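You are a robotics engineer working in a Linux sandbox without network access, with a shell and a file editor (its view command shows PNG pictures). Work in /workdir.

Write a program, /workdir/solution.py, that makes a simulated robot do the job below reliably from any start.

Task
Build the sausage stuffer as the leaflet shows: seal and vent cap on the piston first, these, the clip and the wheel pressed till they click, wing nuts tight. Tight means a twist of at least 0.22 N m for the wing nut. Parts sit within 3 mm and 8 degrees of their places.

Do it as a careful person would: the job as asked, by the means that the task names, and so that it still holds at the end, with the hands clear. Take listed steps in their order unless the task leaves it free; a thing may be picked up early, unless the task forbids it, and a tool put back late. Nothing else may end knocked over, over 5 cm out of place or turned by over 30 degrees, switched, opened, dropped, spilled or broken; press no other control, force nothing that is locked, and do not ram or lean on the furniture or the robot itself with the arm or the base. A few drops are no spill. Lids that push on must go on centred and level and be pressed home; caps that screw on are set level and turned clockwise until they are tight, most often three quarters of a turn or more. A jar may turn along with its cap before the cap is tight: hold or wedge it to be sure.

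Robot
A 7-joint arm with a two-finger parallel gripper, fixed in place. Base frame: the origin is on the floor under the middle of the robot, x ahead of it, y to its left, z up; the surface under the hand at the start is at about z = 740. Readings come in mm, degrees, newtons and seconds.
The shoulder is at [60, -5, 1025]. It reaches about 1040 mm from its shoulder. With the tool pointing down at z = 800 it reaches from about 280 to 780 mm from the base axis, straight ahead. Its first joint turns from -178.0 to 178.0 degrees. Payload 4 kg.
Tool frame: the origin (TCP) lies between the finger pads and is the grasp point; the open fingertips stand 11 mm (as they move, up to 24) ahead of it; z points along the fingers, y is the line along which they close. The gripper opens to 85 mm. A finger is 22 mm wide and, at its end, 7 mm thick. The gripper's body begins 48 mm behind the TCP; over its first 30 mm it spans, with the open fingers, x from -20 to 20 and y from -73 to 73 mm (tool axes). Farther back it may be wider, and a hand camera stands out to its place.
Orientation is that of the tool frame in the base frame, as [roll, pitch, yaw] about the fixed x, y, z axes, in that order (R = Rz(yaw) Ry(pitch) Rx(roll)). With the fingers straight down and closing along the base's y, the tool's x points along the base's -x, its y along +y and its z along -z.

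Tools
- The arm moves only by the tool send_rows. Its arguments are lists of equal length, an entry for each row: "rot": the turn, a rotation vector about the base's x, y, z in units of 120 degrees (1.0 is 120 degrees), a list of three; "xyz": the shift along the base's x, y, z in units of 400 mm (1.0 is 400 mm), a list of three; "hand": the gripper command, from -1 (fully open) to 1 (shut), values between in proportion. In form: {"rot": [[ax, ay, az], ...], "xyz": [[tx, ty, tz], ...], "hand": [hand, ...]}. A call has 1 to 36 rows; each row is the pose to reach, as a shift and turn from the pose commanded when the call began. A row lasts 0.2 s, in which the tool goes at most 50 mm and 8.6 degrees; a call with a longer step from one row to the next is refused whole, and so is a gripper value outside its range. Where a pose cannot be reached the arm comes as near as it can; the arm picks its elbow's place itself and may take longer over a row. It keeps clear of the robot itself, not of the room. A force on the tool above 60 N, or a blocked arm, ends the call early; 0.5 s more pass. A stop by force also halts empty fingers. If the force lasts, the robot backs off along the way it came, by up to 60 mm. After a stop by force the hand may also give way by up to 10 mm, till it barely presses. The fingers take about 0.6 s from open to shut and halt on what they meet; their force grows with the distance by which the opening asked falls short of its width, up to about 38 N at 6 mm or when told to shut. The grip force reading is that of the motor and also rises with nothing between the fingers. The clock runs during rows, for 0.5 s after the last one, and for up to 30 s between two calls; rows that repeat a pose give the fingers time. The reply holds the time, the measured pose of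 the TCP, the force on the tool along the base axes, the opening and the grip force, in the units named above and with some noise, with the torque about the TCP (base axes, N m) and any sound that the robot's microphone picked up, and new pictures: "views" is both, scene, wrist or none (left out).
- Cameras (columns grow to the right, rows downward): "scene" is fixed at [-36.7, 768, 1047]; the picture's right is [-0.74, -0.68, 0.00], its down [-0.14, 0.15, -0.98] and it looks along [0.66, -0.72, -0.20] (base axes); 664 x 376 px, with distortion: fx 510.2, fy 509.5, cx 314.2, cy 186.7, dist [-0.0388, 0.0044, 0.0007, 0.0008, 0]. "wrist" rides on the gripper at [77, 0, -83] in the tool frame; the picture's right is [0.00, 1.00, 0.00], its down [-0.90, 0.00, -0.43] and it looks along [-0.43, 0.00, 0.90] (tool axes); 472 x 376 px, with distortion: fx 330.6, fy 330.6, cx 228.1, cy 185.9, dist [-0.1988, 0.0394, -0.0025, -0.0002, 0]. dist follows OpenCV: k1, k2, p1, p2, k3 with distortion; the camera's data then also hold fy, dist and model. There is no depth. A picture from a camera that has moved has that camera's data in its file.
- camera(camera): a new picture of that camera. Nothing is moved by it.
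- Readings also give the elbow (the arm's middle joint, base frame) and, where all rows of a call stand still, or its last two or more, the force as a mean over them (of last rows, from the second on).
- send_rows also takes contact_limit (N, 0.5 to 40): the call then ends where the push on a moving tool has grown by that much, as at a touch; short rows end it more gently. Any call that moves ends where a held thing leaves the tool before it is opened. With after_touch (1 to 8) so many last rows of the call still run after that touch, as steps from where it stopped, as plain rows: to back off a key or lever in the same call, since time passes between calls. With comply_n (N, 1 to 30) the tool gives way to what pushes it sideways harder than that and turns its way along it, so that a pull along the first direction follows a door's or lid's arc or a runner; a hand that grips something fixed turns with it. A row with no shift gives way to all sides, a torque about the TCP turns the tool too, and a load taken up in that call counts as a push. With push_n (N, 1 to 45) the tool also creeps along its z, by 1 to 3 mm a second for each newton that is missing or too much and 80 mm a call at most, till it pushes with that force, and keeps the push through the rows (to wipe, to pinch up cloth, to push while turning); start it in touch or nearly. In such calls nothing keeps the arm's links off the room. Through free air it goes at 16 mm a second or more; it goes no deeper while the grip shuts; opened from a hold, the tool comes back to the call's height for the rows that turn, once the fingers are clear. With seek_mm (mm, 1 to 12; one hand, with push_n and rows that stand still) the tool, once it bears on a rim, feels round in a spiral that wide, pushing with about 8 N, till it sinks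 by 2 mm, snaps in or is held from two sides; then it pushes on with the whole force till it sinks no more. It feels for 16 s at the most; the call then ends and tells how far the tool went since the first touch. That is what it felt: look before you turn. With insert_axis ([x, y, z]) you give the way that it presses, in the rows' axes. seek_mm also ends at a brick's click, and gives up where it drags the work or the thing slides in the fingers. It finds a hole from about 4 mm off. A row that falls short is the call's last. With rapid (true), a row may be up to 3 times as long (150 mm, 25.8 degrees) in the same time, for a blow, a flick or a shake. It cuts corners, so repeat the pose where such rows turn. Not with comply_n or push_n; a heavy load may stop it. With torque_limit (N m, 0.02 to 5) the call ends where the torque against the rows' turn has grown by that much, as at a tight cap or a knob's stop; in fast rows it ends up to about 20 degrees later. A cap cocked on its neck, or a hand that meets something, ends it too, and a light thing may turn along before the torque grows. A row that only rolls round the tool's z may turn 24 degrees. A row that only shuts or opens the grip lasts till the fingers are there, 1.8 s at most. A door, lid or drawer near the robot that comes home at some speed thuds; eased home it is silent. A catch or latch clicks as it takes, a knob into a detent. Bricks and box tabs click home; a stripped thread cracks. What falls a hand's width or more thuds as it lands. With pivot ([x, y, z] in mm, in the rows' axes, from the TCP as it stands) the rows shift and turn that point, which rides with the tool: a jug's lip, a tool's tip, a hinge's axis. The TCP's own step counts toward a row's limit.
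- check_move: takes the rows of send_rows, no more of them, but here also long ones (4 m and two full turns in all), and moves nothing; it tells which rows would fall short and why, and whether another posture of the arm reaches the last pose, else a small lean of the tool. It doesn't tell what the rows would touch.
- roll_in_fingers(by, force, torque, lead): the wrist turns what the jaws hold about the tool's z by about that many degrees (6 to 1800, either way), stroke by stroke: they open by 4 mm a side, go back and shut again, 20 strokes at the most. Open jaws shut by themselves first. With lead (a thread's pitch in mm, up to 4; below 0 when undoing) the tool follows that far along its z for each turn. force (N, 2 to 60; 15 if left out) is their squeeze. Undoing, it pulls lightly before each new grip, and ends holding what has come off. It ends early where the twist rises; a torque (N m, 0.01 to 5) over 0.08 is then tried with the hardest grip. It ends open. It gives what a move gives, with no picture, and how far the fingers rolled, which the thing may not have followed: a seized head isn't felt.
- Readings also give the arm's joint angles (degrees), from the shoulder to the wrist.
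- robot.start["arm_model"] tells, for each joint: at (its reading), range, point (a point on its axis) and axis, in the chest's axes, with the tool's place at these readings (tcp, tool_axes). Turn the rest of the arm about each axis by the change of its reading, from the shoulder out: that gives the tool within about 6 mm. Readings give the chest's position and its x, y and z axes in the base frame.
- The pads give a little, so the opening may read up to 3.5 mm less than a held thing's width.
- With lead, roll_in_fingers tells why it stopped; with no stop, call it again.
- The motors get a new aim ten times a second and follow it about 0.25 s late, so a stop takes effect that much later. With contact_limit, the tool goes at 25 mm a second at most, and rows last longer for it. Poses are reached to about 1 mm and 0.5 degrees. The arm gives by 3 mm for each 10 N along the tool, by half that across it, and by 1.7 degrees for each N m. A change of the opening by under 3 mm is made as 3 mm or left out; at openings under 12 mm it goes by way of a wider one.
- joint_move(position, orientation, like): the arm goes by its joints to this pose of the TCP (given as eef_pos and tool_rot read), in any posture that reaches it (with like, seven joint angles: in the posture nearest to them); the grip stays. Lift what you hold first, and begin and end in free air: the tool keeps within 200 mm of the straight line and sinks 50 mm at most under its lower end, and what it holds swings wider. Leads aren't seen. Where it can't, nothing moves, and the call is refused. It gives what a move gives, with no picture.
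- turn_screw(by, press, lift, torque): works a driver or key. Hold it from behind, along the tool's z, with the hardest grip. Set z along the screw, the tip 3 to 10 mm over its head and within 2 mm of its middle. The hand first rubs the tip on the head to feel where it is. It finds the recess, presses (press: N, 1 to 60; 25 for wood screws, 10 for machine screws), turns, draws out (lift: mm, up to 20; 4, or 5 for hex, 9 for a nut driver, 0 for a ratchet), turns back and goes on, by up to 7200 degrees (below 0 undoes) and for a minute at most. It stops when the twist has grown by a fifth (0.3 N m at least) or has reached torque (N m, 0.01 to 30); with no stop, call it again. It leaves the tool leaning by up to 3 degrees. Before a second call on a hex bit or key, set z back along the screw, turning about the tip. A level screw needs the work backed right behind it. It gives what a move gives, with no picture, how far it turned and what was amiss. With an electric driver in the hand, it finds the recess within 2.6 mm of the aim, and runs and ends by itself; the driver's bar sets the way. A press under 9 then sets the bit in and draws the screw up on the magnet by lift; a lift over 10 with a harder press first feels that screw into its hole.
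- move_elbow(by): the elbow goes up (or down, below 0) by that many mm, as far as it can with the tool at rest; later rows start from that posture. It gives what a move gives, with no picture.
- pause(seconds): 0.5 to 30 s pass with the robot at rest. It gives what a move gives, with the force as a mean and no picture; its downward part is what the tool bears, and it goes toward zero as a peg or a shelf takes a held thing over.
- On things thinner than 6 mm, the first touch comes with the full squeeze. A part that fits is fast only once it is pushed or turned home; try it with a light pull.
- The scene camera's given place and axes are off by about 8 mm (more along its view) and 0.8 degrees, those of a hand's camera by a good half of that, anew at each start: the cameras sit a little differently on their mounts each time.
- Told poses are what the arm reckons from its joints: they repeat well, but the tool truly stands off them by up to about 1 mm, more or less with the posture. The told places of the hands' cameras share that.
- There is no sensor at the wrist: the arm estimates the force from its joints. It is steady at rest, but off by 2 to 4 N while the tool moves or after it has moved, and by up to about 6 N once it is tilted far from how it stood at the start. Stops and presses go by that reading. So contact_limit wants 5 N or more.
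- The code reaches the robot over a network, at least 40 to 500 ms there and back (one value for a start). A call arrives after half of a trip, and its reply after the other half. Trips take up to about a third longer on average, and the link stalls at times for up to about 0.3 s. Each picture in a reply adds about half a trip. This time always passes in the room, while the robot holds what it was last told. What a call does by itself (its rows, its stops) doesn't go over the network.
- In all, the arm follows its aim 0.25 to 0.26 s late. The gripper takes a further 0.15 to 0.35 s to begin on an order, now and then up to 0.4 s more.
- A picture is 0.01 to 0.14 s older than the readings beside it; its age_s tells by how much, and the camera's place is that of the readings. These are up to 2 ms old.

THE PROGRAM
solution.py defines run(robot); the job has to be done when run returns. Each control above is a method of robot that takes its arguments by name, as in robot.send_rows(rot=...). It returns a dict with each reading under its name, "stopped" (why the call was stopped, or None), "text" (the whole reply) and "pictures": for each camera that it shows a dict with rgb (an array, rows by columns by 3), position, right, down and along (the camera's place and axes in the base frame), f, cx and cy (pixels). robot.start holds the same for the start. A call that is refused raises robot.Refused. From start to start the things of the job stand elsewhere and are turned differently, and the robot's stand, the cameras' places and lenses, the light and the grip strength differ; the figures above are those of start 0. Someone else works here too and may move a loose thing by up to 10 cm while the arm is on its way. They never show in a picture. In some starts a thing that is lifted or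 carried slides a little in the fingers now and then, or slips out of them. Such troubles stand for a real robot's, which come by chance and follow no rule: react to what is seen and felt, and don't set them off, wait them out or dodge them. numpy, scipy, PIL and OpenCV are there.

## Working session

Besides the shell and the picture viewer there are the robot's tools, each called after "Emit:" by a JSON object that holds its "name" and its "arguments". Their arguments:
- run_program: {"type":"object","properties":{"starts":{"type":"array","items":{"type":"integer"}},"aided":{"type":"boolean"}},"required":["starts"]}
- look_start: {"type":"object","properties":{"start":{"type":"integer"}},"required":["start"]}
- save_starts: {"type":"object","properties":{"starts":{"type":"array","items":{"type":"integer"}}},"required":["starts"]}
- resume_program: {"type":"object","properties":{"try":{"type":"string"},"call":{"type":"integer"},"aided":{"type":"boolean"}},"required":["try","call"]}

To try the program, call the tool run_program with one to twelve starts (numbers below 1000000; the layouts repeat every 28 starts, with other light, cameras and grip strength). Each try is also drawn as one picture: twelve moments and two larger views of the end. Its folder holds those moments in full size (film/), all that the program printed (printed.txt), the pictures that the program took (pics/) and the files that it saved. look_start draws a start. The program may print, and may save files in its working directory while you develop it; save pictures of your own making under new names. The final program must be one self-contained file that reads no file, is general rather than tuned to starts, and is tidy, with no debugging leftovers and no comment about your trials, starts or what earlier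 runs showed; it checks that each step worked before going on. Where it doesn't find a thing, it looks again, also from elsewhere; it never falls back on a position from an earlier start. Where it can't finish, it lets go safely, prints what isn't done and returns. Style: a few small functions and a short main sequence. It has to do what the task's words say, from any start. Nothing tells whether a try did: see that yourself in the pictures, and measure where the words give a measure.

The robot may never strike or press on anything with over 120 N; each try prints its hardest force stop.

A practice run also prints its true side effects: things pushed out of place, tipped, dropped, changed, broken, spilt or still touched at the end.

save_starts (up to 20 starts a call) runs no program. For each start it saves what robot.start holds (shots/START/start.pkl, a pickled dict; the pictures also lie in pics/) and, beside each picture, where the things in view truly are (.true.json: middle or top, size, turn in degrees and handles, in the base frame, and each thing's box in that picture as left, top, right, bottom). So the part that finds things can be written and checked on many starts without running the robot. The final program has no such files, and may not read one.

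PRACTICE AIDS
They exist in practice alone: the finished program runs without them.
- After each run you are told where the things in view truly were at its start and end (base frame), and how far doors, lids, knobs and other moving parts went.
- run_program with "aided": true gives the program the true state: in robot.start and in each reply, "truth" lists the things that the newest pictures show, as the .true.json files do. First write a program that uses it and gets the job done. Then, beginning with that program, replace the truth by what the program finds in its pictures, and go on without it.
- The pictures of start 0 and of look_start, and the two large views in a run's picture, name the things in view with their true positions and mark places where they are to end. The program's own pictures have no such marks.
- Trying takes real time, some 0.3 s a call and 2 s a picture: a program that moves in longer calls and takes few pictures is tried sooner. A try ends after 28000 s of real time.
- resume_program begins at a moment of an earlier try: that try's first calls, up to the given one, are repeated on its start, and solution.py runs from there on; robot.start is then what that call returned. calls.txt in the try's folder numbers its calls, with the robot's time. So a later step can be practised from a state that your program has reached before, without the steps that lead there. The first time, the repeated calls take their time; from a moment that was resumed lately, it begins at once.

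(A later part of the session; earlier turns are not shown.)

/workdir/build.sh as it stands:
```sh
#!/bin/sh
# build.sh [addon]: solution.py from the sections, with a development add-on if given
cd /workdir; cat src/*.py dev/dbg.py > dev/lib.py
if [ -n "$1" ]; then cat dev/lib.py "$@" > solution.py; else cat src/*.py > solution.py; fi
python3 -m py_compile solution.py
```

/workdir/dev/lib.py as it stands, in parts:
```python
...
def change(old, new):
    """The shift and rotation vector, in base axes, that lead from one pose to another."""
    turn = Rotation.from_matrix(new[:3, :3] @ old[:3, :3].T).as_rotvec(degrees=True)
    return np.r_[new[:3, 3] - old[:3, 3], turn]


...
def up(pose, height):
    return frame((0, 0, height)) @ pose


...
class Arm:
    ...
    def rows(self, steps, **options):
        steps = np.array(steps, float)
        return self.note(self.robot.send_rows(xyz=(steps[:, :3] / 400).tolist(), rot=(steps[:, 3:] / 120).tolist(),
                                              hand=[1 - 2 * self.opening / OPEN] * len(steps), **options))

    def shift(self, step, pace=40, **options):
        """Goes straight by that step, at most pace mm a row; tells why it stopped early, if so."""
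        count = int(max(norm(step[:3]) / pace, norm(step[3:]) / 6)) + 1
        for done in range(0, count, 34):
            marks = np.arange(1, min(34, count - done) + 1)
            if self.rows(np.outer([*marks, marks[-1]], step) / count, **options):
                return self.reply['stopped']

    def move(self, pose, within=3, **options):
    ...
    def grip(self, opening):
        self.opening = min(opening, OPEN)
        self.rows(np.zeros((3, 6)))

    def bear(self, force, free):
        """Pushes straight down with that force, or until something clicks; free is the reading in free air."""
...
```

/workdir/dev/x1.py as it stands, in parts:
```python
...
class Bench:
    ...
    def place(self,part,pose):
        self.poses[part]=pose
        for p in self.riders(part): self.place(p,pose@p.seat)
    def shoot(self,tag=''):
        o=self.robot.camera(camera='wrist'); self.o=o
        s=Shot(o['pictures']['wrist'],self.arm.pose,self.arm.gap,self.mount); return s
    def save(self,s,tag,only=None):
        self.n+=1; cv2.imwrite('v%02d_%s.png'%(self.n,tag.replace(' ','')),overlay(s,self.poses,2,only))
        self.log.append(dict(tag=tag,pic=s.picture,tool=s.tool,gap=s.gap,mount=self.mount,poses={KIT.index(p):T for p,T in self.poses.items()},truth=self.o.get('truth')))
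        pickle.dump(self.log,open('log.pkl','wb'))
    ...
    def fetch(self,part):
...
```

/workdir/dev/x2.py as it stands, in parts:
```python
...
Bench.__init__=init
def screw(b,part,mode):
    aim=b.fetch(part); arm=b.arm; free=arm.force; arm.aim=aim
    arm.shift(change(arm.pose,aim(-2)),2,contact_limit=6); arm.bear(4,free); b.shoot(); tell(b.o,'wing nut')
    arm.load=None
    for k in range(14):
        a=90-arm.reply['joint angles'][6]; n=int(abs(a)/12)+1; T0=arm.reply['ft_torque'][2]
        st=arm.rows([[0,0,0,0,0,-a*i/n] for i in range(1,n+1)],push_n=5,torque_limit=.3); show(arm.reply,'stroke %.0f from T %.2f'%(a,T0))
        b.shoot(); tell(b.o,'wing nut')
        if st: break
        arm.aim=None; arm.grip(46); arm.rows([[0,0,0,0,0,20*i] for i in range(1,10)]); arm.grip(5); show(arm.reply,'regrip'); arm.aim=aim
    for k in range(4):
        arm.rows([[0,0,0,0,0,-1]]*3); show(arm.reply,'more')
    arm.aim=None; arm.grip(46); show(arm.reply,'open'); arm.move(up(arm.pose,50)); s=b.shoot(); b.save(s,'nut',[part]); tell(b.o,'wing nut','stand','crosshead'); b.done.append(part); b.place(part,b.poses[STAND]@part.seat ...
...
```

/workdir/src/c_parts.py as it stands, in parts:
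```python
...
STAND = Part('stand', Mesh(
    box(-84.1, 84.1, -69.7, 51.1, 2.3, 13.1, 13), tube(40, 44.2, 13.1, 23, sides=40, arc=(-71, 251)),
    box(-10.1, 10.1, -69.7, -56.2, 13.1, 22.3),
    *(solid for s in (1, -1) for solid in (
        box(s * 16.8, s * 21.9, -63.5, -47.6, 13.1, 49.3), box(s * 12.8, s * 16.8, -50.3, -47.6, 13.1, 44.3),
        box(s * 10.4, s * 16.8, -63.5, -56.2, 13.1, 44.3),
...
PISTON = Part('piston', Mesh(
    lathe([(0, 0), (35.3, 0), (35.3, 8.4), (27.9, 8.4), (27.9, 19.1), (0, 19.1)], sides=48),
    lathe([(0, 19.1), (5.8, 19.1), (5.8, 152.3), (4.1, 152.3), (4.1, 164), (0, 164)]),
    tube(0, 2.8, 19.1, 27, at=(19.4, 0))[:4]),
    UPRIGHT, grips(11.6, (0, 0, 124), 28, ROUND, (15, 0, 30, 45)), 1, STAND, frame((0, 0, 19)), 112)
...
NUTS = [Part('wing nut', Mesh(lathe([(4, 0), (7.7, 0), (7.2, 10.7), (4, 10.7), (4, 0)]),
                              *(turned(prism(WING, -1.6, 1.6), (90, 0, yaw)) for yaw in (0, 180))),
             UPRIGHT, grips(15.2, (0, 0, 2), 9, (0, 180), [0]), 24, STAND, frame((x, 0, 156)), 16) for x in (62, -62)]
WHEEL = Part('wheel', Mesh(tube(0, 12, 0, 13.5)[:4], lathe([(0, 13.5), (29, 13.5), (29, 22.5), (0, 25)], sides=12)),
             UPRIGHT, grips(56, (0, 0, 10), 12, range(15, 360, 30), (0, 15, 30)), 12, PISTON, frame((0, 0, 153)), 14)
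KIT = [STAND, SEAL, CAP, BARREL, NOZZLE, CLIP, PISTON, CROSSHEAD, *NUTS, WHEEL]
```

```bash
cd /workdir/runs; cat 016_start30/printed.txt | cut -c1-330 | grep -v "341.0, 221\|^at t\|   err\|^lifted\|^lowered\|^released" | sed -n 1,85p
```

```text
find wing nut [395.1 -58.3 740.0 | 0.0 0.0 76.7] vs truth [ 0.1 -0.3  0.   0.   0.   0.7] match 0.61
plan wing nut 21 1 1.1664018320892913
pre wing nut [-0.5 -0.   0.   0.   0.  -0.5] match 0.60
gripped t 471.0 [394.5, -58.5, 766.3] [-179.8, 0.2, -104.0] F [1.0, 0.3, 2.6] T [-0.2, 0.17, -0.04] gap 16.0 gf 32.5  {'mean force': [0.96, 0.31, 2.59]}
inhand wing nut [-0.1  0.1 -0.2 -0.2  1.9 -0.1] match 0.62
   true {'name': 'wing nut', 'centre': [395.0, -58.0, 780.0], 'yaw': 76.0, 'tilt': 0, 'foot_top_z': [770.0, 790.0]}
   est [395.1 -59.4 770.9 | 0.0 1.7 76.1]
inhand wing nut [-0.4 -0.3 -0.2  0.7 -0.  -0.2] match 0.56
   true {'name': 'wing nut', 'centre': [580.0, 167.0, 927.0], 'yaw': -134.0, 'tilt': 2, 'foot_top_z': [917.0, 938.0]}
   est [580.6 167.5 918.0 | -0.6 -0.1 -133.7]
host [-0.3 -0.9  0.   0.   0.  -0.5] match 0.35
  e [ 1.1  1.7  8.3  0.2 -0.   0.3] F [1.9, 4.2, 1.9] 32.4 15.6  stopped in row 11: the force on the tool
  e [1.1 1.7 8.3 0.2 0.1 0.3] F [2.17, 4.4, 3.26] 32.4 15.6  
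  e [1.1 1.7 8.3 0.2 0.1 0.3] F [1.81, 4.27, 4.89] 32.6 15.6  
   true {'name': 'wing nut', 'centre': [580.0, 167.0, 913.0], 'yaw': -134.0, 'tilt': 0, 'foot_top_z': [903.0, 923.0]}
  e [  1.4   0.3   7.9   0.1  -0.1 -63.7] F [2.5, 1.8, 6.7] 32.2 15.6  
stroke 64 from T 0.03 t 493.1 [581.8, 166.6, 929.4] [179.6, 1.8, -18.7] F [2.5, 1.8, 6.7] T [-0.21, 0.03, 0.02] gap 15.6 gf 32.2  
   true {'name': 'wing nut', 'centre': [580.0, 167.0, 913.0], 'yaw': 162.0, 'tilt': 0, 'foot_top_z': [903.0, 923.0]}
regrip t 499.8 [581.4, 166.7, 927.8] [179.7, 2.2, 161.6] F [-2.5, -0.3, 1.8] T [-0.42, -0.28, -0.06] gap 16.3 gf 43.4  {'mean force': [-1.89, 0.44, 1.75]}
  e [ 1.100e+00  6.000e-01  6.400e+00 -5.000e-01  1.000e-01  1.346e+02] F [-2.8, 0.4, 4.9] 43.1 16.3  
stroke -18 from T -0.06 t 500.9 [581.5, 166.9, 927.9] [179.8, 2.2, 179.6] F [-2.8, 0.4, 4.9] T [-0.41, 0.01, -0.12] gap 16.3 gf 43.1  
   true {'name': 'wing nut', 'centre': [580.0, 167.0, 913.0], 'yaw': -180.0, 'tilt': 0, 'foot_top_z': [903.0, 923.0]}
STOP t 505.2 [581.3, 166.9, 926.1] [179.5, 2.2, -118.8] F [-0.2, 1.2, 1.2] T [-0.19, 0.02, -0.06] gap 45.9 gf 0.1  {'out of reach, approached as far as the arm can': 'row 4 (row 4: joint 7 at its end (1 is at the shoulder); short by 0.0 mm and 19.0 degrees)'}
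regrip t 507.0 [580.9, 166.7, 927.3] [179.4, 2.2, -118.8] F [-2.0, 0.9, 4.3] T [-0.18, -0.06, -0.05] gap 16.3 gf 44.6  {'mean force': [-1.39, 1.07, 3.17]}
  e [ 5.000e-01  4.000e-01  5.800e+00  1.000e-01  5.000e-01 -1.638e+02] F [-2.1, 0.9, 4.4] 44.1 16.3  
stroke -85 from T -0.05 t 507.8 [580.9, 166.7, 927.3] [179.4, 2.2, -118.8] F [-2.1, 0.9, 4.4] T [-0.19, -0.08, -0.05] gap 16.3 gf 44.1  {'out of reach, approached as far as the arm can': 'row 1 (row 1: joint 6, 7 at its end (1 is at the shoulder); short by 0.0 mm and 10.0 degrees)'}
   true {'name': 'wing nut', 'centre': [580.0, 167.0, 913.0], 'yaw': -144.0, 'tilt': 0, 'foot_top_z': [903.0, 923.0]}
STOP t 510.4 [581.5, 167.7, 926.3] [179.4, 2.2, -118.3] F [1.3, 1.5, 2.0] T [-0.1, 0.07, -0.01] gap 45.9 gf 0.0  {'out of reach, approached as far as the arm can': 'row 1 (row 1: joint 6, 7 at its end (1 is at the shoulder); short by 0.0 mm and 20.0 degrees)'}
regrip t 512.2 [581.4, 167.7, 926.3] [179.4, 2.2, -118.3] F [0.3, 1.6, 1.7] T [-0.06, 0.06, -0.03] gap 16.3 gf 41.9  {'mean force': [0.65, 1.52, 1.83]}
  e [   0.9    1.4    4.8    0.3    0.5 -163.4] F [4.0, 2.9, 3.3] 41.9 16.3  
stroke -86 from T -0.03 t 513.0 [581.3, 167.7, 926.3] [179.5, 2.3, -118.4] F [4.0, 2.9, 3.3] T [-0.1, 0.0, -0.05] gap 16.3 gf 41.9  {'out of reach, approached as far as the arm can': 'row 1 (row 1: joint 6, 7 at its end (1 is at the shoulder); short by 0.0 mm and 10.0 degrees)'}
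   true {'name': 'wing nut', 'centre': [580.0, 167.0, 913.0], 'yaw': -144.0, 'tilt': 0, 'foot_top_z': [903.0, 923.0]}
STOP t 515.5 [579.9, 167.4, 925.3] [179.5, 2.3, -118.4] F [2.0, 1.6, 1.2] T [-0.16, 0.28, 0.03] gap 46.2 gf 0.0  {'out of reach, approached as far as the arm can': 'row 1 (row 1: joint 6, 7 at its end (1 is at the shoulder); short by 1.0 mm and 20.0 degrees)'}
regrip t 517.3 [580.7, 166.7, 925.4] [179.7, 2.4, -118.6] F [5.3, 3.3, 1.2] T [-0.47, 0.38, -0.09] gap 16.3 gf 44.9  {'mean force': [4.16, 2.69, 1.16]}
  e [   0.3    0.4    3.9    0.6    0.5 -163.3] F [6.2, 2.2, 1.4] 44.6 16.3  
stroke -85 from T -0.09 t 518.1 [580.7, 166.7, 925.4] [179.7, 2.4, -118.3] F [6.2, 2.2, 1.4] T [-0.46, 0.28, -0.07] gap 16.3 gf 44.6  {'out of reach, approached as far as the arm can': 'row 1 (row 1: joint 6, 7 at its end (1 is at the shoulder); short by 0.0 mm and 10.0 degrees)'}
   true {'name': 'wing nut', 'centre': [580.0, 167.0, 913.0], 'yaw': -142.0, 'tilt': 0, 'foot_top_z': [903.0, 923.0]}
STOP t 521.1 [580.7, 166.7, 925.4] [179.7, 2.3, -118.3] F [1.6, 3.6, 1.4] T [-0.46, 0.29, -0.04] gap 46.2 gf 0.0  {'out of reach, approached as far as the arm can': 'row 1 (row 1: joint 6, 7 at its end (1 is at the shoulder); short by 1.0 mm and 20.0 degrees)'}
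regrip t 522.9 [580.7, 166.7, 925.4] [179.7, 2.3, -118.4] F [1.5, 3.6, 1.4] T [-0.45, 0.3, -0.08] gap 16.3 gf 45.0  {'mean force': [1.57, 3.58, 1.39]}
  e [   0.3    0.4    3.9    0.6    0.5 -163.4] F [1.6, 3.6, 1.4] 44.7 16.3  
stroke -85 from T -0.08 t 523.7 [580.7, 166.7, 925.4] [179.7, 2.4, -118.4] F [1.6, 3.6, 1.4] T [-0.44, 0.3, -0.07] gap 16.3 gf 44.7  {'out of reach, approached as far as the arm can': 'row 1 (row 1: joint 6, 7 at its end (1 is at the shoulder); short by 0.0 mm and 11.0 degrees)'}
   true {'name': 'wing nut', 'centre': [580.0, 167.0, 913.0], 'yaw': -142.0, 'tilt': 0, 'foot_top_z': [903.0, 923.0]}
STOP t 526.1 [580.7, 166.7, 925.4] [179.7, 2.3, -118.4] F [1.7, 3.5, 1.4] T [-0.45, 0.29, -0.03] gap 46.2 gf 0.0  {'out of reach, approached as far as the arm can': 'row 1 (row 1: joint 6, 7 at its end (1 is at the shoulder); short by 0.0 mm and 20.0 degrees)'}
regrip t 527.9 [580.7, 166.7, 925.4] [179.7, 2.3, -118.5] F [1.6, 3.6, 1.3] T [-0.46, 0.3, -0.07] gap 16.3 gf 45.1  {'mean force': [1.61, 3.55, 1.4]}
  e [   0.3    0.4    3.9    0.5    0.4 -163.4] F [1.5, 3.5, 1.4] 45.0 16.3  
stroke -85 from T -0.07 t 528.7 [580.7, 166.7, 925.4] [179.7, 2.3, -118.4] F [1.5, 3.5, 1.4] T [-0.44, 0.3, -0.07] gap 16.3 gf 45.0  {'out of reach, approached as far as the arm can': 'row 1 (row 1: joint 6, 7 at its end (1 is at the shoulder); short by 0.0 mm and 11.0 degrees)'}
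   true {'name': 'wing nut', 'centre': [580.0, 167.0, 913.0], 'yaw': -142.0, 'tilt': 0, 'foot_top_z': [903.0, 923.0]}
STOP t 531.1 [580.7, 166.7, 925.4] [179.7, 2.4, -118.5] F [1.7, 3.6, 1.3] T [-0.45, 0.3, -0.04] gap 46.2 gf 0.1  {'out of reach, approached as far as the arm can': 'row 1 (row 1: joint 6, 7 at its end (1 is at the shoulder); short by 0.0 mm and 20.0 degrees)'}
regrip t 532.9 [580.7, 166.7, 925.4] [179.7, 2.4, -118.5] F [1.6, 3.6, 1.5] T [-0.45, 0.29, -0.07] gap 16.3 gf 45.4  {'mean force': [1.61, 3.56, 1.38]}
  e [   0.3    0.4    3.9    0.6    0.5 -163.5] F [1.5, 3.5, 1.4] 45.1 16.3  
stroke -85 from T -0.07 t 533.7 [580.7, 166.7, 925.4] [179.7, 2.4, -118.5] F [1.5, 3.5, 1.4] T [-0.44, 0.29, -0.07] gap 16.3 gf 45.1  {'out of reach, approached as far as the arm can': 'row 1 (row 1: joint 6, 7 at its end (1 is at the shoulder); short by 0.0 mm and 11.0 degrees)'}
   true {'name': 'wing nut', 'centre': [580.0, 167.0, 913.0], 'yaw': -142.0, 'tilt': 0, 'foot_top_z': [903.0, 923.0]}
STOP t 536.3 [580.7, 166.7, 925.4] [179.7, 2.4, -118.5] F [1.6, 3.5, 1.4] T [-0.44, 0.29, -0.04] gap 46.2 gf 0.1  {'out of reach, approached as far as the arm can': 'row 1 (row 1: joint 6, 7 at its end (1 is at the shoulder); short by 0.0 mm and 20.0 degrees)'}
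regrip t 537.8 [580.7, 166.6, 925.5] [179.7, 2.3, -118.6] F [1.5, 3.5, 1.4] T [-0.44, 0.3, -0.07] gap 16.3 gf 44.7  {'mean force': [1.6, 3.51, 1.4]}
  e [   0.3    0.3    3.9    0.5    0.4 -163.6] F [1.5, 3.5, 1.7] 44.9 16.3  
stroke -85 from T -0.07 t 538.7 [580.7, 166.6, 925.4] [179.7, 2.3, -118.6] F [1.5, 3.5, 1.7] T [-0.46, 0.3, -0.08] gap 16.3 gf 44.9  {'out of reach, approached as far as the arm can': 'row 1 (row 1: joint 6, 7 at its end (1 is at the shoulder); short by 0.0 mm and 11.0 degrees)'}
   true {'name': 'wing nut', 'centre': [580.0, 167.0, 913.0], 'yaw': -142.0, 'tilt': 0, 'foot_top_z': [903.0, 923.0]}
STOP t 541.3 [580.7, 166.6, 925.4] [179.7, 2.3, -118.3] F [1.6, 3.4, 1.9] T [-0.49, 0.24, 0.01] gap 45.9 gf 0.1  {'out of reach, approached as far as the arm can': 'row 1 (row 1: joint 6, 7 at its end (1 is at the shoulder); short by 0.0 mm and 20.0 degrees)'}
regrip t 543.0 [580.7, 166.6, 925.5] [179.7, 2.3, -118.3] F [1.5, 3.4, 2.0] T [-0.49, 0.24, -0.01] gap 16.3 gf 44.6  {'mean force': [1.59, 3.37, 1.93]}
  e [   0.3    0.3    4.     0.5    0.4 -163.3] F [1.5, 3.4, 1.9] 45.0 16.3  
stroke -85 from T -0.01 t 543.9 [580.7, 166.6, 925.5] [179.7, 2.3, -118.3] F [1.5, 3.4, 1.9] T [-0.49, 0.23, -0.01] gap 16.3 gf 45.0  {'out of reach, approached as far as the arm can': 'row 1 (row 1: joint 6, 7 at its end (1 is at the shoulder); short by 0.0 mm and 11.0 degrees)'}
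   true {'name': 'wing nut', 'centre': [580.0, 167.0, 913.0], 'yaw': -141.0, 'tilt': 0, 'foot_top_z': [903.0, 923.0]}
STOP t 546.2 [580.7, 166.6, 925.5] [179.7, 2.3, -118.3] F [1.6, 3.4, 1.9] T [-0.49, 0.25, 0.02] gap 45.9 gf 0.0  {'out of reach, approached as far as the arm can': 'row 1 (row 1: joint 6, 7 at its end (1 is at the shoulder); short by 0.0 mm and 20.0 degrees)'}
regrip t 548.0 [580.7, 166.6, 925.5] [179.7, 2.3, -118.4] F [1.5, 3.3, 1.9] T [-0.49, 0.24, 0.0] gap 16.3 gf 44.9  {'mean force': [1.59, 3.33, 1.93]}
  e [   0.3    0.3    4.     0.5    0.4 -163.4] F [1.5, 3.3, 1.9] 44.3 16.3  
stroke -85 from T 0.00 t 548.8 [580.7, 166.6, 925.5] [179.7, 2.3, -118.4] F [1.5, 3.3, 1.9] T [-0.5, 0.23, -0.02] gap 16.3 gf 44.3  {'out of reach, approached as far as the arm can': 'row 1 (row 1: joint 6, 7 at its end (1 is at the shoulder); short by 0.0 mm and 11.0 degrees)'}
   true {'name': 'wing nut', 'centre': [580.0, 167.0, 913.0], 'yaw': -141.0, 'tilt': 0, 'foot_top_z': [903.0, 923.0]}
STOP t 551.4 [580.7, 166.6, 925.5] [179.7, 2.3, -118.4] F [1.6, 3.3, 1.9] T [-0.48, 0.25, 0.01] gap 45.9 gf 0.0  {'out of reach, approached as far as the arm can': 'row 1 (row 1: joint 6, 7 at its end (1 is at the shoulder); short by 0.0 mm and 20.0 degrees)'}
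regrip t 553.2 [580.7, 166.6, 925.5] [179.7, 2.3, -118.4] F [1.6, 3.4, 2.0] T [-0.49, 0.26, -0.01] gap 16.3 gf 45.9  {'mean force': [1.59, 3.35, 1.94]}
  e [   0.3    0.3    4.     0.5    0.4 -163.4] F [1.5, 3.4, 2.0] 45.1 16.3  
stroke -85 from T -0.01 t 554.0 [580.7, 166.6, 925.5] [179.7, 2.3, -118.4] F [1.5, 3.4, 2.0] T [-0.47, 0.28, -0.02] gap 16.3 gf 45.1  {'out of reach, approached as far as the arm can': 'row 1 (row 1: joint 6, 7 at its end (1 is at the shoulder); short by 0.0 mm and 11.0 degrees)'}
   true {'name': 'wing nut', 'centre': [580.0, 167.0, 913.0], 'yaw': -141.0, 'tilt': 0, 'foot_top_z': [903.0, 923.0]}
STOP t 556.6 [580.7, 166.6, 925.5] [179.7, 2.3, -118.4] F [1.6, 3.4, 1.9] T [-0.49, 0.25, 0.0] gap 46.2 gf 0.0  {'out of reach, approached as far as the arm can': 'row 1 (row 1: joint 6, 7 at its end (1 is at the shoulder); short by 0.0 mm and 20.0 degrees)'}
regrip t 558.3 [580.7, 166.6, 925.5] [179.7, 2.3, -118.5] F [1.6, 3.3, 1.9] T [-0.48, 0.24, -0.02] gap 16.3 gf 45.1  {'mean force': [1.64, 3.33, 1.91]}
  e [   0.3    0.3    4.     0.5    0.4 -163.5] F [1.6, 3.3, 2.0] 44.8 16.3  
stroke -85 from T -0.02 t 559.2 [580.7, 166.6, 925.5] [179.7, 2.3, -118.5] F [1.6, 3.3, 2.0] T [-0.5, 0.24, -0.03] gap 16.3 gf 44.8  {'out of reach, approached as far as the arm can': 'row 1 (row 1: joint 6, 7 at its end (1 is at the shoulder); short by 0.0 mm and 11.0 degrees)'}
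   true {'name': 'wing nut', 'centre': [580.0, 167.0, 913.0], 'yaw': -141.0, 'tilt': 0, 'foot_top_z': [903.0, 923.0]}
STOP t 561.6 [580.7, 166.6, 925.5] [179.7, 2.3, -118.5] F [1.7, 3.3, 1.9] T [-0.49, 0.25, 0.01] gap 46.2 gf 0.0  {'out of reach, approached as far as the arm can': 'row 1 (row 1: joint 6, 7 at its end (1 is at the shoulder); short by 0.0 mm and 20.0 degrees)'}
regrip t 563.3 [580.7, 166.6, 925.6] [179.7, 2.3, -118.6] F [1.6, 3.4, 1.9] T [-0.49, 0.25, -0.03] gap 16.3 gf 44.4  {'mean force': [1.6, 3.35, 1.92]}
  e [   0.3    0.3    4.1    0.5    0.4 -163.6] F [1.7, 3.4, 2.1] 44.5 16.3  
stroke -85 from T -0.03 t 564.1 [580.7, 166.6, 925.6] [179.7, 2.3, -118.6] F [1.7, 3.4, 2.1] T [-0.49, 0.26, -0.02] gap 16.3 gf 44.5  {'out of reach, approached as far as the arm can': 'row 1 (row 1: joint 6, 7 at its end (1 is at the shoulder); short by 0.0 mm and 11.0 degrees)'}
   true {'name': 'wing nut', 'centre': [580.0, 167.0, 913.0], 'yaw': -141.0, 'tilt': 0, 'foot_top_z': [903.0, 923.0]}
STOP t 566.5 [580.7, 166.6, 925.6] [179.7, 2.3, -118.3] F [1.2, 2.4, 1.6] T [-0.3, 0.23, -0.04] gap 46.2 gf 0.0  {'out of reach, approached as far as the arm can': 'row 1 (row 1: joint 6, 7 at its end (1 is at the shoulder); short by 0.0 mm and 20.0 degrees)'}
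regrip t 568.1 [580.7, 166.6, 925.6] [179.7, 2.3, -118.3] F [1.1, 2.5, 1.6] T [-0.33, 0.23, -0.07] gap 16.3 gf 44.8  {'mean force': [1.18, 2.49, 1.63]}
  e [   0.3    0.3    4.1    0.5    0.4 -164.3] F [1.02, 2.41, 2.08] 45.1 16.3  
```

```bash
cd /workdir; sed -i 's/PISTON, frame((0, 0, 153)), 14)/PISTON, frame((0, 0, 152)), 14)/' src/c_parts.py
python3 - <<'EOF'
s=open('dev/x2.py').read()
a=s.index("def screw(")
s=s[:a]+'''def brief(b,tag):
    o=b.arm.reply; b.shoot(); t=max([t for t in b.o['truth'] if t['name']=='wing nut' and norm(np.subtract(t['centre'][:2],o['eef_pos'][:2]))<20],key=lambda t:t['centre'][2])
    print(tag,o['eef_pos'],o['tool_rot'],'j7',o['joint angles'][6],'F',o['contact_force'],'T',o['ft_torque'],o['finger_gap'],o.get('heard',''),(o['stopped'] or '')[:60],'|',t['foot_top_z'][0],t['yaw'],t['tilt'])
def screw(b,part,mode):
    aim=b.fetch(part); arm=b.arm; free=arm.force
    arm.shift(change(arm.pose,aim(-2)),2,contact_limit=6); arm.bear(4,free); brief(b,'on')
    arm.load=None
    for k in range(16):
        a=max(10,arm.reply['joint angles'][6]+90); n=int(abs(a)/12)+1
        st=arm.rows([[0,0,0,0,0,-a*i/n] for i in range(1,n+1)],torque_limit=.2,**({'push_n':5} if mode==0 else {})); brief(b,'stroke %.0f'%a)
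        if st: break
        arm.grip(46); arm.rows([[0,0,0,0,0,20*i] for i in range(1,10)]); arm.grip(5)
    for k in range(8):
        arm.rows([[0,0,0,0,0,-2]]*3); brief(b,'more')
        if arm.reply['ft_torque'][2]>.45: break
    arm.grip(46); brief(b,'open'); arm.move(up(arm.pose,50)); s=b.shoot(); b.save(s,'nut',[part]); b.done.append(part); b.place(part,b.poses[STAND]@part.seat)
def run(robot):
    b=Bench(robot); b.place(PISTON,b.poses[STAND]@PISTON.seat)
    screw(b,NUTS[0],0); screw(b,NUTS[1],1)
'''
open('dev/x2.py','w').write(s)
EOF
./build.sh dev/x1.py dev/blob.py dev/x2.py
```

```text
(no output)
```

Emit:
{"name": "resume_program", "arguments": {"try": "runs/015_start30", "call": 310, "aided": true}}

```text
start 30: the program ran to its end; ended at 697 s after 162 calls; force stops 0; side effects: none; picture: runs/017_start30/film.png
truly, at the start (base frame, mm): stuffer stand middle [570.0, 229.0, 824.0], turned -89.0 degrees; stuffer barrel middle [622.0, 481.0, 797.0], turned -168.0 degrees; stuffing nozzle middle [434.0, 299.0, 751.0], turned -60.0 degrees; stuffer piston middle [665.0, -61.0, 822.0], turned -70.0 degrees; stuffer crosshead middle [477.0, 76.0, 751.0], turned 160.0 degrees; nozzle clip middle [345.0, 500.0, 748.0], turned 170.0 degrees; piston seal middle [463.0, 414.0, 745.0], turned 154.0 degrees; vent cap middle [352.0, 53.0, 746.0], turned 95.0 degrees; wing nut middle [395.0, -58.0, 750.0], turned 76.0 degrees; wing nut middle [341.0, 221.0, 750.0], turned -134.0 degrees; hand wheel middle [550.0, -95.0, 752.0], turned 28.0 degrees
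truly, at the end (base frame, mm): stuffer stand middle [570.0, 229.0, 824.0], turned -90.0 degrees; stuffer barrel middle [573.0, 230.0, 811.0], turned -87.0 degrees; stuffing nozzle middle [492.0, 229.0, 771.0], turned -90.0 degrees; stuffer piston middle [578.0, 230.0, 841.0], turned -84.0 degrees; stuffer crosshead middle [579.0, 230.0, 893.0], turned -89.0 degrees; nozzle clip middle [524.0, 229.0, 788.0], turned 92.0 degrees; piston seal middle [578.0, 230.0, 774.0], turned 89.0 degrees; vent cap middle [594.0, 233.0, 785.0], turned 164.0 degrees; wing nut middle [580.0, 167.0, 913.0], turned 67.0 degrees; wing nut middle [579.0, 291.0, 906.0], turned -80.0 degrees; hand wheel middle [550.0, -95.0, 752.0], turned 28.0 degrees; leaflet middle [818.0, 233.0, 873.0], turned -89.0 degrees
.0, 0.5, 3.3] T [-0.41, 0.22, -0.07] 16.0   | 900.0 153.0 0
stroke 180 [579.8, 290.9, 927.3] [179.7, 1.1, -26.7] j7 -77.4 F [3.3, -0.4, 1.3] T [-0.09, 0.12, -0.02] 15.6   | 900.0 -27.0 0
stroke 179 [579.4, 291.2, 926.4] [179.6, 1.0, -25.9] j7 -75.1 F [4.2, -0.3, 0.8] T [-0.26, 0.09, 0.02] 15.6   | 899.0 153.0 0
stroke 181 [579.5, 291.2, 926.5] [179.6, 1.0, -26.7] j7 -77.1 F [3.1, -0.8, 2.0] T [-0.16, -0.06, -0.16] 15.3   | 899.0 -28.0 0
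stroke 179 [579.2, 291.1, 926.5] [179.6, 1.0, -25.9] j7 -77.0 F [2.5, -0.6, 2.4] T [-0.18, -0.03, -0.03] 15.3   | 898.0 153.0 0
stroke 180 [579.3, 291.1, 926.3] [179.7, 1.2, -26.0] j7 -75.6 F [2.4, 1.3, 2.4] T [-0.4, -0.12, -0.13] 15.0   | 897.0 -28.0 0
stroke 181 [579.4, 291.1, 926.4] [179.7, 1.1, -26.6] j7 -77.2 F [3.0, -0.8, 1.5] T [-0.17, 0.05, -0.06] 15.0   | 897.0 151.0 0
stroke 180 [579.5, 291.1, 926.7] [179.6, 1.1, -26.4] j7 -75.4 F [2.5, 0.5, 0.4] T [-0.35, -0.21, -0.13] 14.3   | 896.0 -30.0 0
STOP t 682.1 [578.4, 292.3, 928.7] [179.7, 1.0, 105.7] F [0.9, 1.1, 3.6] T [-0.21, 0.19, -0.19] gap 13.6 gf 33.0 stopped in row 6: the torque grew by the amount asked; the commanded pose is now the measured one {'stopped in row 6': 'the torque grew by the amount asked; the commanded pose is now the measured one'}
stroke 180 [578.4, 292.3, 928.7] [179.7, 1.0, 105.7] j7 45.4 F [0.9, 1.1, 3.6] T [-0.21, 0.19, -0.19] 13.6  stopped in row 6: the torque grew by the amount asked; the c | 896.0 -60.0 0
more [578.2, 292.1, 930.7] [179.5, 1.0, 104.8] j7 44.5 F [-0.2, 1.7, 5.8] T [-0.39, 0.01, 0.22] 7.5   | 896.0 -65.0 0
more [578.3, 292.2, 930.8] [179.5, 1.3, 102.8] j7 42.6 F [0.4, 0.2, 6.5] T [-0.27, 0.03, 0.34] 7.5   | 896.0 -67.0 0
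more [578.2, 292.2, 930.8] [179.4, 1.2, 100.8] j7 40.7 F [0.1, -0.5, 6.0] T [-0.11, 0.07, 0.36] 7.5   | 896.0 -69.0 0
more [578.4, 292.1, 931.0] [179.5, 0.9, 99.0] j7 39.2 F [0.1, 1.3, 4.9] T [-0.35, 0.03, 0.35] 7.1   | 896.0 -71.0 0
more [578.4, 292.3, 931.1] [179.5, 1.3, 97.0] j7 37.4 F [0.6, 1.0, 7.1] T [-0.23, 0.1, 0.3] 7.1   | 896.0 -73.0 0
more [578.4, 292.3, 931.2] [179.5, 1.2, 95.1] j7 35.6 F [1.0, 0.9, 7.9] T [-0.26, 0.14, 0.39] 7.1   | 896.0 -76.0 0
more [578.6, 292.5, 931.3] [179.6, 1.1, 93.0] j7 33.8 F [2.0, -0.8, 7.0] T [-0.06, 0.17, 0.45] 7.1   | 896.0 -78.0 0
more [578.5, 292.5, 931.3] [179.4, 1.1, 91.5] j7 32.2 F [1.9, -0.9, 7.0] T [-0.07, 0.18, 0.43] 7.1   | 896.0 -79.0 0
open [578.3, 292.5, 931.4] [179.4, 1.3, 92.3] j7 32.9 F [1.5, 1.0, 1.5] T [-0.11, 0.18, -0.02] 45.9   | 896.0 -80.0 0
```

```bash
cd /workdir/runs; cat 017_start30/printed.txt | cut -c1-230 | grep -v "true\|^at t\|   err\|^lifted\|^lowered\|^released\|^STOP\|^gripped\|   est" | head -70
```

```text
find wing nut [395.4 -58.4 740.0 | 0.0 0.0 76.6] vs truth [ 0.4 -0.4  0.   0.   0.   0.6] match 0.60
plan wing nut 15 1 1.1647634341876416
pre wing nut [-0.7  0.   0.   0.   0.  -0.7] match 0.61
inhand wing nut [-0.3  0.  -0.9 -0.6  0.7 -0.6] match 0.60
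inhand wing nut [ 0.5 -0.1 -0.5 -0.2  1.4 -0.3] match 0.50
host [ 0.2 -0.9  0.   0.   0.   0. ] match 0.59
on [581.4, 165.5, 929.0] [-178.9, 1.7, -44.7] j7 -60.6 F [0.1, 0.2, 5.4] T [-0.19, -0.1, 0.01] 16.0   | 903.0 136.0 0
stroke 29 [580.5, 165.2, 928.8] [-178.9, 2.0, -73.9] j7 -86.2 F [-0.6, 0.5, 5.8] T [-0.42, 0.19, -0.07] 16.0   | 903.0 107.0 0
stroke 143 [580.7, 166.0, 927.2] [-179.3, 1.9, 82.6] j7 32.7 F [1.2, 2.1, 0.7] T [-0.36, 0.21, -0.08] 16.3  stopped in row 3: the torque grew by the amount asked; the c | 903.0 83.0 0
more [580.7, 166.0, 927.2] [-179.3, 1.9, 80.9] j7 31.3 F [-0.7, 1.4, 0.7] T [-0.26, -0.11, -0.03] 16.3   | 903.0 82.0 0
more [580.6, 166.0, 927.2] [-179.3, 1.9, 78.8] j7 29.4 F [0.0, 0.4, -0.3] T [-0.16, 0.04, 0.03] 16.3   | 903.0 80.0 0
more [580.6, 166.0, 927.1] [-179.3, 1.9, 76.7] j7 27.6 F [1.7, 0.4, 0.5] T [-0.05, 0.3, 0.13] 16.3   | 903.0 78.0 0
more [580.6, 166.0, 927.1] [-179.3, 1.9, 74.7] j7 25.9 F [1.1, 1.3, 1.1] T [-0.18, 0.25, 0.04] 16.3   | 903.0 76.0 0
more [580.6, 166.0, 927.2] [-179.3, 1.9, 73.0] j7 24.4 F [2.5, 1.2, 2.8] T [-0.29, 0.3, 0.05] 16.3   | 903.0 74.0 0
more [580.6, 166.0, 927.2] [-179.3, 1.9, 70.7] j7 22.4 F [1.1, 1.1, 0.4] T [-0.23, 0.09, -0.01] 16.3   | 903.0 72.0 0
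more [580.6, 166.0, 927.2] [-179.3, 1.9, 68.8] j7 20.7 F [0.1, 2.1, 2.3] T [-0.32, 0.0, -0.01] 16.3   | 903.0 70.0 0
more [580.5, 166.0, 927.2] [-179.3, 1.9, 66.7] j7 18.9 F [0.2, 1.5, 0.0] T [-0.31, 0.0, 0.0] 16.3   | 903.0 68.0 0
open [580.5, 166.0, 927.2] [-179.3, 1.9, 66.7] j7 18.9 F [0.4, 1.4, 0.0] T [-0.3, 0.0, -0.02] 46.2   | 903.0 68.0 0
find wing nut [341.4 221.3 740.0 | 0.0 0.0 -133.7] vs truth [0.4 0.3 0.  0.  0.  0.3] match 0.62
plan wing nut 3 1 1.1365499681740534
pre wing nut [-0.1  0.2  0.   0.   0.  -0.5] match 0.62
inhand wing nut [-0.4 -0.3 -0.6  0.8  1.6  0.3] match 0.52
inhand wing nut [ 0.6  0.1 -0.1 -0.3 -0.4 -0.2] match 0.60
host [-1.   1.4  0.   0.   0.  -0. ] match 0.50
on [577.9, 291.5, 929.0] [179.3, 1.1, 136.3] j7 105.6 F [-0.3, 1.7, 5.3] T [-0.3, 0.06, -0.01] 16.0   | 903.0 -44.0 0
stroke 196 [579.1, 290.4, 928.4] [179.9, 1.0, -59.6] j7 -69.4 F [4.6, -0.3, 2.6] T [-0.14, 0.15, -0.12] 16.0   | 903.0 121.0 0
stroke 152 [579.4, 290.8, 926.4] [179.7, 0.9, -31.0] j7 -75.9 F [3.6, 0.1, 1.0] T [-0.21, 0.01, -0.07] 16.3   | 902.0 -31.0 0
stroke 177 [579.9, 290.6, 926.8] [179.8, 1.1, -28.7] j7 -76.1 F [3.0, -0.4, 1.9] T [-0.12, -0.04, 0.07] 16.0   | 902.0 151.0 0
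stroke 179 [579.6, 290.9, 926.5] [179.5, 1.1, -27.9] j7 -76.3 F [2.8, -0.2, 2.3] T [-0.18, -0.09, -0.06] 16.0   | 901.0 -28.0 0
stroke 179 [579.5, 291.0, 926.4] [179.6, 0.9, -26.9] j7 -76.9 F [6.0, 0.5, 3.3] T [-0.41, 0.22, -0.07] 16.0   | 900.0 153.0 0
stroke 180 [579.8, 290.9, 927.3] [179.7, 1.1, -26.7] j7 -77.4 F [3.3, -0.4, 1.3] T [-0.09, 0.12, -0.02] 15.6   | 900.0 -27.0 0
stroke 179 [579.4, 291.2, 926.4] [179.6, 1.0, -25.9] j7 -75.1 F [4.2, -0.3, 0.8] T [-0.26, 0.09, 0.02] 15.6   | 899.0 153.0 0
stroke 181 [579.5, 291.2, 926.5] [179.6, 1.0, -26.7] j7 -77.1 F [3.1, -0.8, 2.0] T [-0.16, -0.06, -0.16] 15.3   | 899.0 -28.0 0
stroke 179 [579.2, 291.1, 926.5] [179.6, 1.0, -25.9] j7 -77.0 F [2.5, -0.6, 2.4] T [-0.18, -0.03, -0.03] 15.3   | 898.0 153.0 0
stroke 180 [579.3, 291.1, 926.3] [179.7, 1.2, -26.0] j7 -75.6 F [2.4, 1.3, 2.4] T [-0.4, -0.12, -0.13] 15.0   | 897.0 -28.0 0
stroke 181 [579.4, 291.1, 926.4] [179.7, 1.1, -26.6] j7 -77.2 F [3.0, -0.8, 1.5] T [-0.17, 0.05, -0.06] 15.0   | 897.0 151.0 0
stroke 180 [579.5, 291.1, 926.7] [179.6, 1.1, -26.4] j7 -75.4 F [2.5, 0.5, 0.4] T [-0.35, -0.21, -0.13] 14.3   | 896.0 -30.0 0
stroke 180 [578.4, 292.3, 928.7] [179.7, 1.0, 105.7] j7 45.4 F [0.9, 1.1, 3.6] T [-0.21, 0.19, -0.19] 13.6  stopped in row 6: the torque grew by the amount asked; the c | 896.0 -60.0 0
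more [578.2, 292.1, 930.7] [179.5, 1.0, 104.8] j7 44.5 F [-0.2, 1.7, 5.8] T [-0.39, 0.01, 0.22] 7.5   | 896.0 -65.0 0
more [578.3, 292.2, 930.8] [179.5, 1.3, 102.8] j7 42.6 F [0.4, 0.2, 6.5] T [-0.27, 0.03, 0.34] 7.5   | 896.0 -67.0 0
more [578.2, 292.2, 930.8] [179.4, 1.2, 100.8] j7 40.7 F [0.1, -0.5, 6.0] T [-0.11, 0.07, 0.36] 7.5   | 896.0 -69.0 0
more [578.4, 292.1, 931.0] [179.5, 0.9, 99.0] j7 39.2 F [0.1, 1.3, 4.9] T [-0.35, 0.03, 0.35] 7.1   | 896.0 -71.0 0
more [578.4, 292.3, 931.1] [179.5, 1.3, 97.0] j7 37.4 F [0.6, 1.0, 7.1] T [-0.23, 0.1, 0.3] 7.1   | 896.0 -73.0 0
more [578.4, 292.3, 931.2] [179.5, 1.2, 95.1] j7 35.6 F [1.0, 0.9, 7.9] T [-0.26, 0.14, 0.39] 7.1   | 896.0 -76.0 0
more [578.6, 292.5, 931.3] [179.6, 1.1, 93.0] j7 33.8 F [2.0, -0.8, 7.0] T [-0.06, 0.17, 0.45] 7.1   | 896.0 -78.0 0
more [578.5, 292.5, 931.3] [179.4, 1.1, 91.5] j7 32.2 F [1.9, -0.9, 7.0] T [-0.07, 0.18, 0.43] 7.1   | 896.0 -79.0 0
open [578.3, 292.5, 931.4] [179.4, 1.3, 92.3] j7 32.9 F [1.5, 1.0, 1.5] T [-0.11, 0.18, -0.02] 45.9   | 896.0 -80.0 0
```

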